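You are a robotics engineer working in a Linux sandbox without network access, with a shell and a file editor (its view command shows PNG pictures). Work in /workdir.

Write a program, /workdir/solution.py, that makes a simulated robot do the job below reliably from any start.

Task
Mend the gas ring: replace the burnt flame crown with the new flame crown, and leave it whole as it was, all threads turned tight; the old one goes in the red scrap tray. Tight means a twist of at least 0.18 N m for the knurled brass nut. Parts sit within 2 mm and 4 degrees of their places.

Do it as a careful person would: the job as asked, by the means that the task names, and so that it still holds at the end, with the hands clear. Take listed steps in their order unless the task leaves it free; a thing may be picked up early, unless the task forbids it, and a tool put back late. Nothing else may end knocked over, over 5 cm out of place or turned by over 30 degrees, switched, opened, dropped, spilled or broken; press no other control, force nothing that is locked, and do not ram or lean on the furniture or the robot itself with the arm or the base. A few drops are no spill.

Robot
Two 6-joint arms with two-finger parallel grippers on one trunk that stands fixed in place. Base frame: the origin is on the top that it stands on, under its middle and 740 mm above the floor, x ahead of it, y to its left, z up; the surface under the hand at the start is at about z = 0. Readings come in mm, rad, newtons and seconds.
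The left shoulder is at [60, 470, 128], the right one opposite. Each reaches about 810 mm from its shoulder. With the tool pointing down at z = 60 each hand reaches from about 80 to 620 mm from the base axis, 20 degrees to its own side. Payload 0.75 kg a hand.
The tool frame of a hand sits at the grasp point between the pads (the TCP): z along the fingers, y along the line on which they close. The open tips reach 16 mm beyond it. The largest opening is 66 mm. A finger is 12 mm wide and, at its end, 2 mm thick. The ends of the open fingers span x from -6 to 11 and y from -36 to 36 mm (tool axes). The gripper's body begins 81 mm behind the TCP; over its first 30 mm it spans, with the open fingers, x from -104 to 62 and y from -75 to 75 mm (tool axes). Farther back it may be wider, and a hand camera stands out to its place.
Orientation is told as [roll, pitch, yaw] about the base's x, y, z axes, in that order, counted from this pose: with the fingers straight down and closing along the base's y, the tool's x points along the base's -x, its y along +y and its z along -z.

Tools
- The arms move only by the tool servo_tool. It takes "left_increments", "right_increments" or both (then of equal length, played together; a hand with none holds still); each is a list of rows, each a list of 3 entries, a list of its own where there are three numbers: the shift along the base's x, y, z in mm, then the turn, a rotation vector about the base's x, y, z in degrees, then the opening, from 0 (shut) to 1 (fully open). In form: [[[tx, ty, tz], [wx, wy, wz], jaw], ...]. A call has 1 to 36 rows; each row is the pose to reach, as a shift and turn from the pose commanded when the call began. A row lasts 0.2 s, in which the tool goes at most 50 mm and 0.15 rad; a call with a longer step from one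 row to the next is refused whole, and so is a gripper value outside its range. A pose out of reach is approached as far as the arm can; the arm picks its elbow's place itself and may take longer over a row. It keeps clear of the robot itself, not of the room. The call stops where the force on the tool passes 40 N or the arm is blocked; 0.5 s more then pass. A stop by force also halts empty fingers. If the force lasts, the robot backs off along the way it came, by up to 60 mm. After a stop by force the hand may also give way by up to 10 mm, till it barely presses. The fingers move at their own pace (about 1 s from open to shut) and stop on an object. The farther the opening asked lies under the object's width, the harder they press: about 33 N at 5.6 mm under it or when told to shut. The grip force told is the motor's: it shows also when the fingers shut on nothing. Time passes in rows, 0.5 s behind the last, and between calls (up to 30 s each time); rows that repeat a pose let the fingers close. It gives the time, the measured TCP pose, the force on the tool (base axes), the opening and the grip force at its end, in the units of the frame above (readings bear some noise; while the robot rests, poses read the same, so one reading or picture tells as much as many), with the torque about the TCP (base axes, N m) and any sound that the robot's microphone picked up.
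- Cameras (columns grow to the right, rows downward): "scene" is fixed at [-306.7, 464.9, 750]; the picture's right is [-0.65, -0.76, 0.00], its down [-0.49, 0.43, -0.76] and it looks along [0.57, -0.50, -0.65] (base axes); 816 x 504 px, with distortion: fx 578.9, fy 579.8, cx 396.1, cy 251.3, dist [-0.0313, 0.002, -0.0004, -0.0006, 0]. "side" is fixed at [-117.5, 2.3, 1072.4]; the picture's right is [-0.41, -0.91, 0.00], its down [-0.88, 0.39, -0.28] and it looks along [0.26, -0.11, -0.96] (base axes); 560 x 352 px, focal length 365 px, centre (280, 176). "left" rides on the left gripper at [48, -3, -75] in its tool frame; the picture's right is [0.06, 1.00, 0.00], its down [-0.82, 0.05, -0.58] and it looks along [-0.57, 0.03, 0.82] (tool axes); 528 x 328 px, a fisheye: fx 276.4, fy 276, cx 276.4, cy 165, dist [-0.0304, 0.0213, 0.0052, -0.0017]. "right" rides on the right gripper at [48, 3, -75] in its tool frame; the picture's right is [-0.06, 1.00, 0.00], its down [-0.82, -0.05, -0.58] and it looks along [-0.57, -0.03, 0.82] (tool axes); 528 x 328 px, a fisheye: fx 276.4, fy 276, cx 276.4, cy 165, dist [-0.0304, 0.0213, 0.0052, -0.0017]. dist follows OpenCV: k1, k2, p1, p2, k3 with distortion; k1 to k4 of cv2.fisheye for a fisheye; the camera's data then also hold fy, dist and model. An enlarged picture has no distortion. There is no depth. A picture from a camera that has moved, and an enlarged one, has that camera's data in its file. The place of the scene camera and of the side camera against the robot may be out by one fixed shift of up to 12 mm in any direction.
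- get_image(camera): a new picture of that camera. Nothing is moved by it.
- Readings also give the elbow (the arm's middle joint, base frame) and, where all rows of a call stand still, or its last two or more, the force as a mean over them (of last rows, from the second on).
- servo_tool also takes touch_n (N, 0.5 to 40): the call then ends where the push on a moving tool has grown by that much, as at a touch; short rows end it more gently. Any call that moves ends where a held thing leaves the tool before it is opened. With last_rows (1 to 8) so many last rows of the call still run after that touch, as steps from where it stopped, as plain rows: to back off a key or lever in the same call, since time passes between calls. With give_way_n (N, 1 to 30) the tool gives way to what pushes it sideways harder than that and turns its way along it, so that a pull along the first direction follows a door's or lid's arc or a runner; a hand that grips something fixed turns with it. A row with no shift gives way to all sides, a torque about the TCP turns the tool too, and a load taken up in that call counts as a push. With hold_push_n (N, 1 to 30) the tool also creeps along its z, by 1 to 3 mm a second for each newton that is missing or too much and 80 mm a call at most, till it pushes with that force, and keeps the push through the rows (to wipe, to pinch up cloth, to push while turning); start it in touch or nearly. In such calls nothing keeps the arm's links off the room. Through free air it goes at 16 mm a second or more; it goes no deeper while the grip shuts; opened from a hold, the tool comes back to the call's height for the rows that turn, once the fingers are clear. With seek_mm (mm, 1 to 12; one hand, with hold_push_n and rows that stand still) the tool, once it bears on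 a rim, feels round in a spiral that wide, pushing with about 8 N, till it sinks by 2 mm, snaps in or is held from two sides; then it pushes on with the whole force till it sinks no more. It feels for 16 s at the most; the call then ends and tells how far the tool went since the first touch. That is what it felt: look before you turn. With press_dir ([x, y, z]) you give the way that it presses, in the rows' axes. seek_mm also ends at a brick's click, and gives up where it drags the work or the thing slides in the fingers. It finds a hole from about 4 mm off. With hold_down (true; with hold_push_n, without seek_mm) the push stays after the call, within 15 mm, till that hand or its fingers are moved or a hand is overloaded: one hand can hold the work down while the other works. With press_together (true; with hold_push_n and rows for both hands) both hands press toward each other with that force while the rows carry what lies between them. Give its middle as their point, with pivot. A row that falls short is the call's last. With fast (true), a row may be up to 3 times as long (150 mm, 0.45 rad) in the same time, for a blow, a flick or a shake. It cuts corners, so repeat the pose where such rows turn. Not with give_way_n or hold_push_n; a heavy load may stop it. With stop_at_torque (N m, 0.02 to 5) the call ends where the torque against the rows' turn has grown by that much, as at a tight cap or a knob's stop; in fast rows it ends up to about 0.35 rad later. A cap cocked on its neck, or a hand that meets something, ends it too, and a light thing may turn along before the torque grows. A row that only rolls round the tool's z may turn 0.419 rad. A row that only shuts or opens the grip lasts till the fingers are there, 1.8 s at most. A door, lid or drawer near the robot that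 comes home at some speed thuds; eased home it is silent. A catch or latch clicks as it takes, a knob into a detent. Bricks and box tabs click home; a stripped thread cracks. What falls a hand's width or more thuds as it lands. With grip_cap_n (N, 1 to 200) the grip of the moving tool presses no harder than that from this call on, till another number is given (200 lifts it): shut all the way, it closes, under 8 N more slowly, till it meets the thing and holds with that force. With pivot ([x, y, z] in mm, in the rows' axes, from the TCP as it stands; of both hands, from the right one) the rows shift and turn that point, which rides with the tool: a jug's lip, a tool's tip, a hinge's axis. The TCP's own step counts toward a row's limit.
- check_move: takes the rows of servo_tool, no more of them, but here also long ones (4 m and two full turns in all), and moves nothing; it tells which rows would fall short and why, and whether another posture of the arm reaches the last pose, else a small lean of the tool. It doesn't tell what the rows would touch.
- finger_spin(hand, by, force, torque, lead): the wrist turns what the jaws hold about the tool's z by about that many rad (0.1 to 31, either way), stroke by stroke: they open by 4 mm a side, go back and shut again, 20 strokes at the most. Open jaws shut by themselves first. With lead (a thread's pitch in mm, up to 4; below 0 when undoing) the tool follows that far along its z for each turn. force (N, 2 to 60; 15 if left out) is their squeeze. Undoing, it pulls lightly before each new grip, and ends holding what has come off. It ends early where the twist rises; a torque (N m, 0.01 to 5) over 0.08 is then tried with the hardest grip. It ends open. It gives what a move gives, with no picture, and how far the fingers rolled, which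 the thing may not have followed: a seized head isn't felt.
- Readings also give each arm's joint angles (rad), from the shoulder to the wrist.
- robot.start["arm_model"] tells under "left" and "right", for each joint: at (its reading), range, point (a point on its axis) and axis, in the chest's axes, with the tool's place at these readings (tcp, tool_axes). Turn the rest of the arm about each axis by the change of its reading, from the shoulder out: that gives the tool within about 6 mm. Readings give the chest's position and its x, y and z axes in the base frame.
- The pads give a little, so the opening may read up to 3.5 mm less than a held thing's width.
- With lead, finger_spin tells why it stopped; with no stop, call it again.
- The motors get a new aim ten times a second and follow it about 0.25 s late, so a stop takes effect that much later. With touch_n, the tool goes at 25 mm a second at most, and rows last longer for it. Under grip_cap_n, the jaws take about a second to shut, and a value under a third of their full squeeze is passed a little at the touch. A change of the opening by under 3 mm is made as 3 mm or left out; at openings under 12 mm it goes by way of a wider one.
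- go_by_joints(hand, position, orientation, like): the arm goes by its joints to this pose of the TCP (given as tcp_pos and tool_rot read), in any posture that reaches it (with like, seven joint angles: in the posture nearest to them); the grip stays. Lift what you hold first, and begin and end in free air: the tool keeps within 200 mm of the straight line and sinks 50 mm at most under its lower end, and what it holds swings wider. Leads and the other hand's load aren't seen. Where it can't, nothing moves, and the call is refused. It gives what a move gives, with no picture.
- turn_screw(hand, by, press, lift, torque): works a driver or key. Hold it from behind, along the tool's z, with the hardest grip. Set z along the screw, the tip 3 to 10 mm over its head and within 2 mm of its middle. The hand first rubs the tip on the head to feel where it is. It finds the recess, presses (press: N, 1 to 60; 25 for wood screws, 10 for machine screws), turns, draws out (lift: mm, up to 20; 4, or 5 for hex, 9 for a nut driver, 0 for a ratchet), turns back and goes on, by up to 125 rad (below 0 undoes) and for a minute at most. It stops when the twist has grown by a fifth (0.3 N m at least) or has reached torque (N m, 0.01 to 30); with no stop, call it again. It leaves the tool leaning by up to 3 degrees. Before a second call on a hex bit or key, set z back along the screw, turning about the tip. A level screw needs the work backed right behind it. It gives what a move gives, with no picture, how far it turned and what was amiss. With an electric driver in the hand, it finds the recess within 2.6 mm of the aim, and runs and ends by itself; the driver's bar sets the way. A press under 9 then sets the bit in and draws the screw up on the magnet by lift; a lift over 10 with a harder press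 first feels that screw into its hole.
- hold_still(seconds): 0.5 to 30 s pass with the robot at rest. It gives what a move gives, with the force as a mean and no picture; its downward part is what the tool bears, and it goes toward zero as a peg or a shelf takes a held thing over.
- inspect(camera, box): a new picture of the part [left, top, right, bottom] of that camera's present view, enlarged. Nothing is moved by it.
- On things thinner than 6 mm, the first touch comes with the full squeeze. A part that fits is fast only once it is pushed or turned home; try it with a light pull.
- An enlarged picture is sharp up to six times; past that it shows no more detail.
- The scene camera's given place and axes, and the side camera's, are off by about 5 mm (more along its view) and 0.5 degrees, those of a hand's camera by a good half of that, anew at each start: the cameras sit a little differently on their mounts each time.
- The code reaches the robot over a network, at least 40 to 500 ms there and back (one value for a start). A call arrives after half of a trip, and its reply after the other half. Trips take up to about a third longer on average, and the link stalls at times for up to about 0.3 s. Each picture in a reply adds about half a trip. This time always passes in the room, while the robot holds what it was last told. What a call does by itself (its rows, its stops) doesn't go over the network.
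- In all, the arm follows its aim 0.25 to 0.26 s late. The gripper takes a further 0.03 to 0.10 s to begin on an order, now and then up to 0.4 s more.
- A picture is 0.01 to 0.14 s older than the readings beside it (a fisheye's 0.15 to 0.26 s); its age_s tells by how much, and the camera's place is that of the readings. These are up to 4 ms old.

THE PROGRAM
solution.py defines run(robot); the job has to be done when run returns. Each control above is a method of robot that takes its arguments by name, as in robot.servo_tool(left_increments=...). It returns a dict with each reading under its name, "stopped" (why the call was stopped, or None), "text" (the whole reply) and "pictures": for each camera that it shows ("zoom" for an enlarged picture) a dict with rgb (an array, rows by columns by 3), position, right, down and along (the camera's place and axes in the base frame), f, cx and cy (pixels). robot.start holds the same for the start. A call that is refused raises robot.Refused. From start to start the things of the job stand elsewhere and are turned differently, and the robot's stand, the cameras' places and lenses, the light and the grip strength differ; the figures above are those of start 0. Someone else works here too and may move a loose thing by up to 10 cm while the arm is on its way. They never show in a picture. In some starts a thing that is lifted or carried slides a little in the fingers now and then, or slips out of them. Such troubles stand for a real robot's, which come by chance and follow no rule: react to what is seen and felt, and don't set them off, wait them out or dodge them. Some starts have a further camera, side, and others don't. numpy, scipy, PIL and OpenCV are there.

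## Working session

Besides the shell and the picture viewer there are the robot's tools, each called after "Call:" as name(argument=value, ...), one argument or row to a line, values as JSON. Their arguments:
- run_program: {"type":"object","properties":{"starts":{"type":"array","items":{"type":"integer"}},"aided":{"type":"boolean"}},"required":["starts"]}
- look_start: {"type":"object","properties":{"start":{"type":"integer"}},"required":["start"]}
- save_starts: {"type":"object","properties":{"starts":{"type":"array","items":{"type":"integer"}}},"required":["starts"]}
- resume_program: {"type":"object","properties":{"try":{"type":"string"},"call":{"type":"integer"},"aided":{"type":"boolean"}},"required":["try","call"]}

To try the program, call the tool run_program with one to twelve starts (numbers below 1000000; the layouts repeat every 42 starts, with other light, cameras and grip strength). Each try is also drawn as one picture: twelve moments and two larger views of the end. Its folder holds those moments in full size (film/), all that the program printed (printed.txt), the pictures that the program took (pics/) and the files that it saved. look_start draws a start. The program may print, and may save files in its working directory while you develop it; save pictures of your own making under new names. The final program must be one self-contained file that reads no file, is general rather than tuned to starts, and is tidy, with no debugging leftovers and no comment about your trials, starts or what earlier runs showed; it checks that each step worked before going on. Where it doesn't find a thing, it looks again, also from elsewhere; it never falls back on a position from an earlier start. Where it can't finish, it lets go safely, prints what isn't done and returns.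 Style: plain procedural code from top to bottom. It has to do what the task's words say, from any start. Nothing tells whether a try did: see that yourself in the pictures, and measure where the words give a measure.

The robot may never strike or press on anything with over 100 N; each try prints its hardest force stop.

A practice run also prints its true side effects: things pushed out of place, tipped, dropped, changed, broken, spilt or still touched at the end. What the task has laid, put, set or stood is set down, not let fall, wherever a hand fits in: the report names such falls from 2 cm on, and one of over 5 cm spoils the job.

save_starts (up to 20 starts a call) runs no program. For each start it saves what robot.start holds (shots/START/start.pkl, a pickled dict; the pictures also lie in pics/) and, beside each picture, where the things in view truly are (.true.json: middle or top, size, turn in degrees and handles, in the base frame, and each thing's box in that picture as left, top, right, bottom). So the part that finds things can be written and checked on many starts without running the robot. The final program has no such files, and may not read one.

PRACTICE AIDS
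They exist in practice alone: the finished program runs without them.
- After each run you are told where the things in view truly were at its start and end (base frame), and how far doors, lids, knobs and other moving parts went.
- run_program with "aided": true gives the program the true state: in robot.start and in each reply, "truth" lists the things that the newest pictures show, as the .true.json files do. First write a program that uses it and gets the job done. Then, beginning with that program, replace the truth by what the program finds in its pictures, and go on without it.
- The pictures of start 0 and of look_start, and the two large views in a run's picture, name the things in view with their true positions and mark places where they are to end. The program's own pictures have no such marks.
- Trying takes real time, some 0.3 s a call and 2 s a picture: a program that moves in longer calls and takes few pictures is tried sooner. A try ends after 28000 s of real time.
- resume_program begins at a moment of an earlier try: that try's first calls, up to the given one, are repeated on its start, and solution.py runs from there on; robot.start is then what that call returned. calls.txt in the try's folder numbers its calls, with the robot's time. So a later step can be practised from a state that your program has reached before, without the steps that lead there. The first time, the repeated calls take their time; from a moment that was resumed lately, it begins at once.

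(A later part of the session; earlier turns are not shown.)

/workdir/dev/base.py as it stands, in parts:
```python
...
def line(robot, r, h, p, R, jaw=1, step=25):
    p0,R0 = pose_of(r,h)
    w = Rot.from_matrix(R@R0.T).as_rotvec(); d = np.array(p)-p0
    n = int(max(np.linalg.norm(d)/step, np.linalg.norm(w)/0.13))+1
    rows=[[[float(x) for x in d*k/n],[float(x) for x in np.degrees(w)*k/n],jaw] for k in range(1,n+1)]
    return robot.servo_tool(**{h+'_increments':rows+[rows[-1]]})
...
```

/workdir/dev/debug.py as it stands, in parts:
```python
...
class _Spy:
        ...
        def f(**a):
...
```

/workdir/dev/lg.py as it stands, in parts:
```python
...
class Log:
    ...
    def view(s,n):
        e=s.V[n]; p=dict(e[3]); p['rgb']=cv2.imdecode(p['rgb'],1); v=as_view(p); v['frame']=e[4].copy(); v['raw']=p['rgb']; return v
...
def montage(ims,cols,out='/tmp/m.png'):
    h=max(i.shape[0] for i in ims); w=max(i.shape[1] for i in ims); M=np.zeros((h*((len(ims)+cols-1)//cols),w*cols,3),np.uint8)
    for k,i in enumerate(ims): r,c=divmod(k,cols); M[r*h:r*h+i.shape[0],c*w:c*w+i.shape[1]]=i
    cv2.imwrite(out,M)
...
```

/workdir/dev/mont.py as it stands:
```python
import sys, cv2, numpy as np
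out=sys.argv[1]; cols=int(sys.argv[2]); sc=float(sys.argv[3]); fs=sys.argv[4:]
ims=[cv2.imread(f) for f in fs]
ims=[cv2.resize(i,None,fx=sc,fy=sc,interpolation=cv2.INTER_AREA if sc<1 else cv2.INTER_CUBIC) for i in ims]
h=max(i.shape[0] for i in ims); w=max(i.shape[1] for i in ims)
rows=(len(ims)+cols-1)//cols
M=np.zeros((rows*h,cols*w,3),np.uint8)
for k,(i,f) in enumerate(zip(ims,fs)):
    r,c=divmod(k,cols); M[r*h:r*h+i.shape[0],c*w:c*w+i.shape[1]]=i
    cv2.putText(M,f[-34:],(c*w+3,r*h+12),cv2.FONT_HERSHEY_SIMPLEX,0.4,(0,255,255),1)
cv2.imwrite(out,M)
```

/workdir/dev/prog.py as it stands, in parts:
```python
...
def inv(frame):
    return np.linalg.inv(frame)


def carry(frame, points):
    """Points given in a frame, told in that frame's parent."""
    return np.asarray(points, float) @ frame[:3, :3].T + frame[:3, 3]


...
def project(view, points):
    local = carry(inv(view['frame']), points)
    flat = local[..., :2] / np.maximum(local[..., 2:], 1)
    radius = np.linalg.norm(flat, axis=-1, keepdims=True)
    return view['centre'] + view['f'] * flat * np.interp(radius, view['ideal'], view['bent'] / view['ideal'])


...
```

View /tmp/m.png

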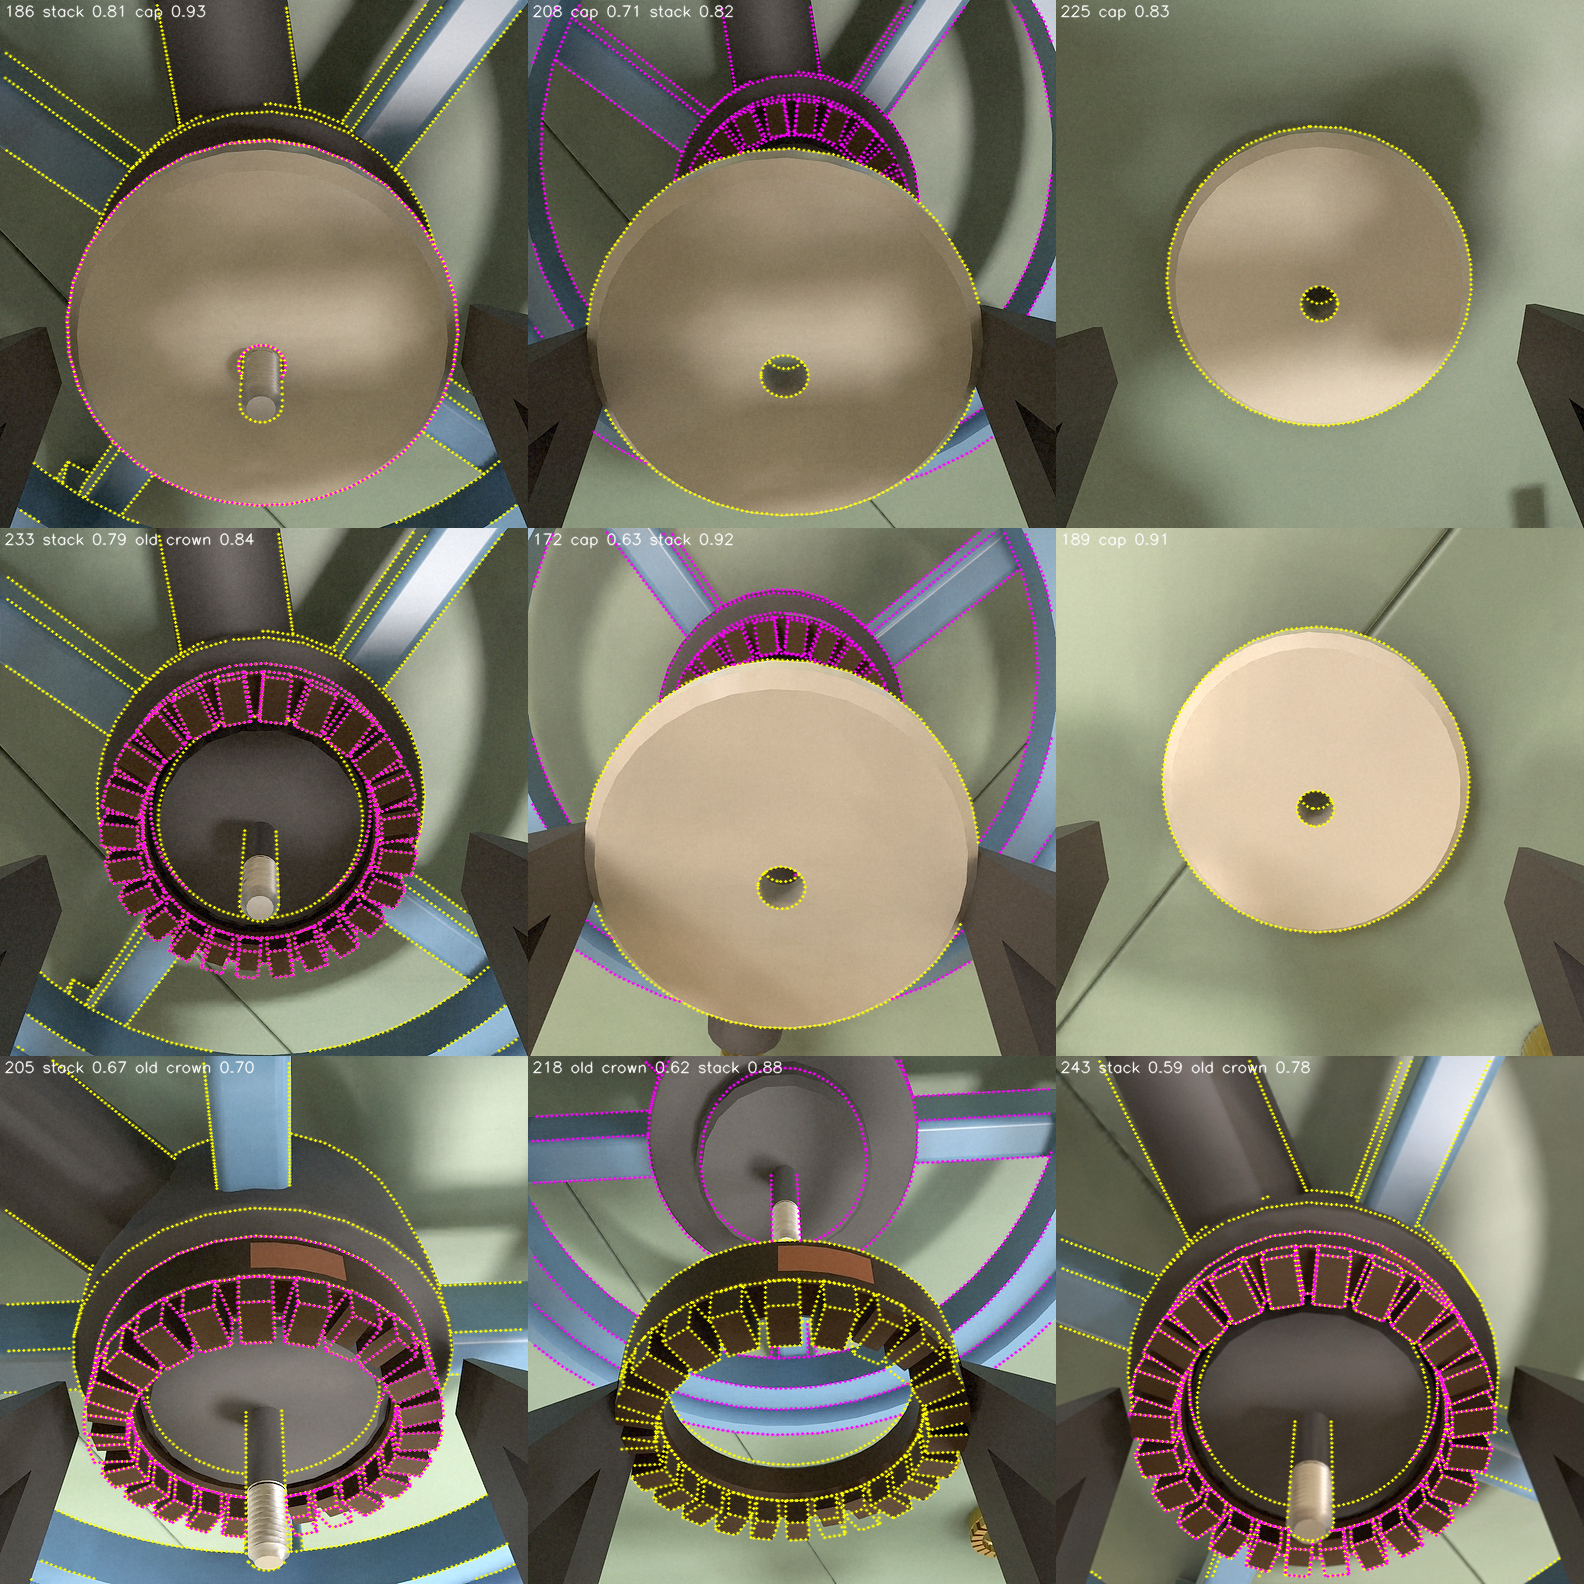

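```bash
cd /workdir; export OPENBLAS_NUM_THREADS=1; cat > /tmp/t.py <<'EOF'
import sys; sys.path.insert(0,'dev')
from lg import *
ims=[]
for r,n in (('017_start3',205),('017_start3',218),('017_start29',255),('017_start29',243)):
    g=Log('runs/'+r); v=g.view(n); F=max([f for f in g.F if n in f[3] and f[2]=='stack'],key=lambda f:f[5][1])[5][0]
    sc=3; im=cv2.resize(np.clip(255*(v['raw']/140.)**0.8,0,255).astype(np.uint8)[...,::-1],None,fx=sc,fy=sc,interpolation=cv2.INTER_CUBIC).copy()
    a=np.linspace(0,2*np.pi,40)
    for (rr,z,c) in ((20.7,46,(0,255,255)),(19,54,(0,255,0)),(3,54,(0,255,0)),(3,69,(0,0,255)),(2,81,(255,0,0))):
        for p in project(v,carry(F,np.c_[rr*np.cos(a),rr*np.sin(a),0*a+z][::1 if rr>5 else 3])): cv2.circle(im,tuple(int(x) for x in np.rint(((p+.5)*sc-.5)*8)),10,c,-1,cv2.LINE_AA,3)
    c=(project(v,carry(F,(0,0,58)))*sc).astype(int); x=max(c[0]-400,0); y=max(c[1]-400,0); ims.append(im[y:y+800,x:x+800])
montage(ims,2)
EOF
python3 /tmp/t.py
```

```text
(no output)
```

View /tmp/m.png

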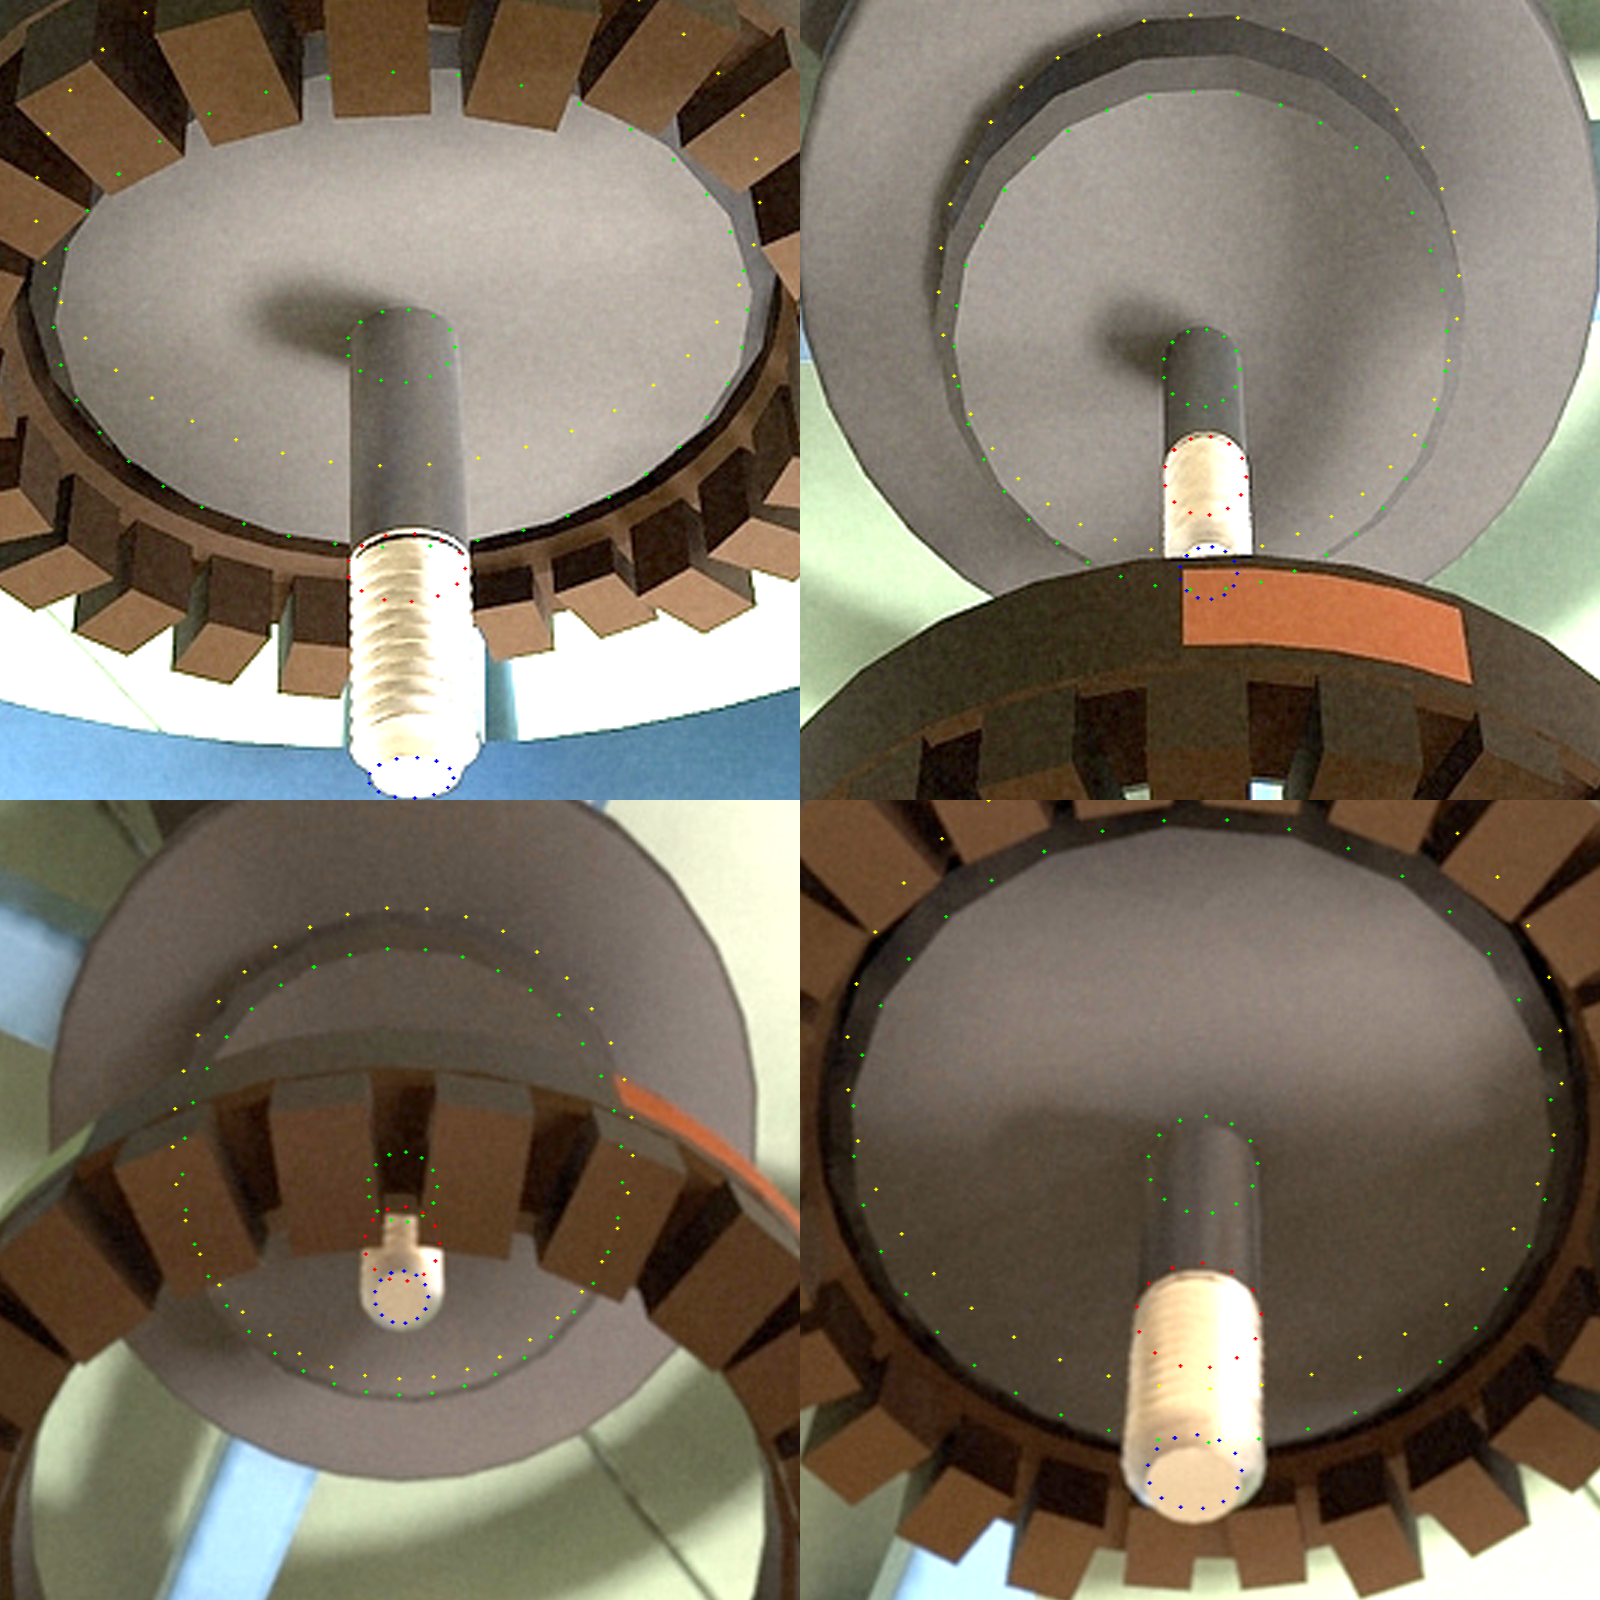

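```bash
cd /workdir; export OPENBLAS_NUM_THREADS=1; cat > /tmp/t.py <<'EOF'
import json,glob,numpy as np
names=set()
for s in range(30):
    T={}
    for f in glob.glob(f'shots/{s}/pics/*.true.json'):
        j=json.load(open(f)); j=j if isinstance(j,list) else j.get('things',j)
        for t in j: T[t['name']]=t; names.add(t['name'])
    if s==15: print({k:v for k,v in T['leaflet'].items() if k!='box'})
    c=np.array(T['new flame crown']['centre'][:2]); r=np.array(T['pan support']['centre'][:2]); L=T['leaflet']; l=np.array(L['centre'][:2]); y=np.radians(L['yaw'])
    R=np.array([[np.cos(y),np.sin(y)],[-np.sin(y),np.cos(y)]]); h=np.array(L['size'][:2])/2
    d=lambda p: np.linalg.norm(np.maximum(np.abs(R@(p-l))-h,0))
    t=np.array(T['red scrap tray']['centre'][:2]) if 'red scrap tray' in T else np.array([0,0])
    print(s,'crown',c,'ring %.0f mast %.0f leaf %.0f'%(np.linalg.norm(c-r),np.linalg.norm(c),d(c)),'| ring-leaf %.0f tray-leaf %.0f'%(d(r),d(t)),'leaf',l,L['yaw'])
print(names)
EOF
python3 /tmp/t.py; python3 dev/mont.py /tmp/m.png 2 1.0 shots/1/pics/*scene.png shots/15/pics/*scene.png shots/14/pics/*scene.png shots/3/pics/*scene.png
```

```text
0 crown [196. 329.] ring 362 mast 383 leaf 391 | ring-leaf 144 tray-leaf 163 leaf [ 534. -191.] -88.0
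1 crown [109.  45.] ring 223 mast 118 leaf 329 | ring-leaf 145 tray-leaf 261 leaf [532. -10.] -93.0
2 crown [176. 185.] ring 230 mast 255 leaf 259 | ring-leaf 198 tray-leaf 198 leaf [559.  15.] -82.0
3 crown [213. 369.] ring 272 mast 426 leaf 289 | ring-leaf 208 tray-leaf 184 leaf [574.  25.] -87.0
4 crown [311. 325.] ring 268 mast 450 leaf 298 | ring-leaf 200 tray-leaf 203 leaf [ 598. -120.] -83.0
5 crown [307. 263.] ring 288 mast 404 leaf 177 | ring-leaf 212 tray-leaf 214 leaf [575. 110.] -92.0
6 crown [319. 269.] ring 253 mast 417 leaf 200 | ring-leaf 224 tray-leaf 300 leaf [614.  35.] -90.0
7 crown [400. 341.] ring 330 mast 526 leaf 253 | ring-leaf 266 tray-leaf 136 leaf [618. -91.] -90.0
8 crown [324. 211.] ring 282 mast 387 leaf 213 | ring-leaf 292 tray-leaf 173 leaf [ 569. -122.] -99.0
9 crown [326. 252.] ring 340 mast 412 leaf 119 | ring-leaf 212 tray-leaf 229 leaf [516. -34.] -89.0
10 crown [175. 206.] ring 257 mast 270 leaf 361 | ring-leaf 185 tray-leaf 261 leaf [ 589. -185.] -88.0
11 crown [271. 281.] ring 315 mast 390 leaf 331 | ring-leaf 265 tray-leaf 154 leaf [ 594. -178.] -84.0
12 crown [363. 305.] ring 274 mast 474 leaf 253 | ring-leaf 214 tray-leaf 240 leaf [ 565. -135.] -88.0
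13 crown [359. 280.] ring 387 mast 455 leaf 105 | ring-leaf 244 tray-leaf 342 leaf [571.  31.] -83.0
14 crown [196. 410.] ring 397 mast 454 leaf 390 | ring-leaf 176 tray-leaf 268 leaf [561. -92.] -79.0
{'name': 'leaflet', 'centre': [609.0, -62.0, 133.0], 'size': [420.0, 193.0, 265.0], 'yaw': -88.0, 'tilt': 0, 'foot_top_z': [0.0, 265.0]}
15 crown [512. 239.] ring 367 mast 565 leaf 94 | ring-leaf 262 tray-leaf 154 leaf [609. -62.] -88.0
16 crown [491. 395.] ring 433 mast 630 leaf 258 | ring-leaf 198 tray-leaf 283 leaf [603. -74.] -91.0
17 crown [297. 404.] ring 441 mast 501 leaf 319 | ring-leaf 290 tray-leaf 342 leaf [608. -48.] -85.0
18 crown [419. 312.] ring 343 mast 522 leaf 237 | ring-leaf 235 tray-leaf 214 leaf [ 594. -117.] -84.0
19 crown [275. 178.] ring 249 mast 328 leaf 243 | ring-leaf 153 tray-leaf 204 leaf [ 586. -155.] -88.0
20 crown [212. 215.] ring 163 mast 302 leaf 270 | ring-leaf 248 tray-leaf 202 leaf [575.  -7.] -91.0
21 crown [329. 287.] ring 218 mast 437 leaf 173 | ring-leaf 155 tray-leaf 177 leaf [529. -63.] -88.0
22 crown [309. 202.] ring 203 mast 369 leaf 107 | ring-leaf 202 tray-leaf 158 leaf [527. -40.] -83.0
23 crown [264. 316.] ring 243 mast 412 leaf 277 | ring-leaf 140 tray-leaf 194 leaf [ 512. -127.] -84.0
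24 crown [295. 339.] ring 365 mast 449 leaf 185 | ring-leaf 270 tray-leaf 300 leaf [577.  99.] -89.0
25 crown [309. 241.] ring 175 mast 392 leaf 198 | ring-leaf 185 tray-leaf 282 leaf [580.  92.] -101.0
26 crown [434. 347.] ring 297 mast 556 leaf 91 | ring-leaf 201 tray-leaf 351 leaf [580.  62.] -84.0
27 crown [271. 300.] ring 373 mast 404 leaf 284 | ring-leaf 247 tray-leaf 231 leaf [606. -30.] -96.0
28 crown [416. 393.] ring 355 mast 572 leaf 325 | ring-leaf 170 tray-leaf 260 leaf [ 583. -135.] -91.0
29 crown [362. 368.] ring 480 mast 516 leaf 195 | ring-leaf 145 tray-leaf 220 leaf [579.   7.] -92.0
{'burnt flame crown', 'draining block', 'leaflet', 'pan support', 'enamel burner cap', 'scrap', 'short mould end', 'new flame crown', 'knurled brass nut', 'cast iron gas ring', 'red scrap tray'}
```

View /tmp/m.png

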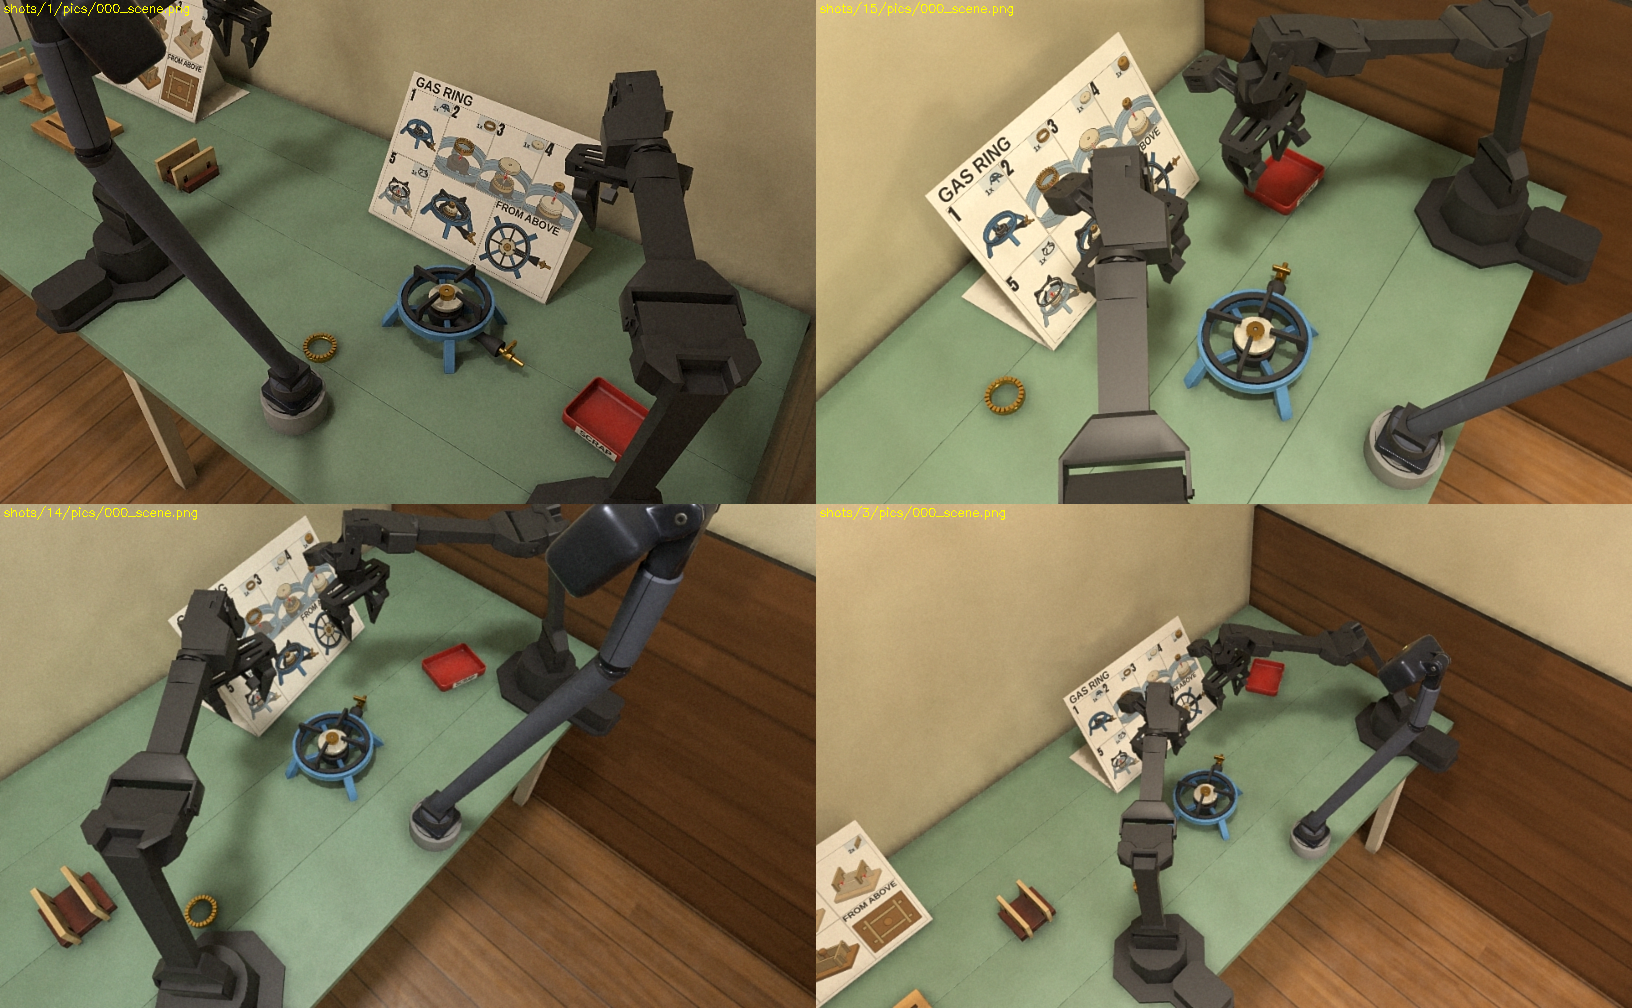

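```bash
cd /workdir; export OPENBLAS_NUM_THREADS=1; cat > /tmp/t.py <<'EOF'
import sys; sys.path.insert(0,'dev')
from lg import *
ims=[]
C=[]
for r in ('017_start0','017_start3','017_start16','017_start29'):
    g=Log('runs/'+r); c=[]
    for f in g.F:
        if f[2]=='stack' and f[5][1]>0.7:
            n=f[3][0]; v=g.view(n); F=f[5][0]; p=project(v,carry(F,[(100,0,27),(170,0,27)]))
            if np.all((p>15)&(p<[513,313])): c.append((np.linalg.norm(p[1]-p[0]),n,v,F))
    c.sort(key=lambda x:-x[0]); C+=c[:1]+c[-1:]; print(r,len(c))
for _,n,v,F in C[:6]:
    # orthographic projection on the plane z=26.6 in base frame
    xs=np.arange(70,190,0.25); ys=np.arange(45,-45,-0.25); P=np.dstack([*np.meshgrid(xs,ys),np.full((len(ys),len(xs)),26.6)])
    im=cv2.remap(np.clip(255*(v['raw']/200.)**0.7,0,255).astype(np.uint8)[...,::-1].copy(),project(v,carry(F,P)).astype(np.float32),None,cv2.INTER_CUBIC)
    for x in range(80,190,10): cv2.line(im,((x-70)*4,0),((x-70)*4,10),(0,255,255)); cv2.putText(im,str(x),((x-70)*4-12,22),0,0.35,(0,255,255))
    for y in range(-40,41,10): cv2.line(im,(0,(45-y)*4),(10,(45-y)*4),(0,255,255))
    cv2.putText(im,'eye '+str(np.round(carry(inv(F),v['frame'][:3,3]))),(10,350),0,0.5,(255,255,255))
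    ims.append(im)
montage(ims,3)
EOF
python3 /tmp/t.py; ls pics | head; grep -l '"cast iron' shots/*/pics/*left.true.json | wc -l
```

```text
017_start0 9
017_start3 15
017_start16 24
017_start29 12
30
```

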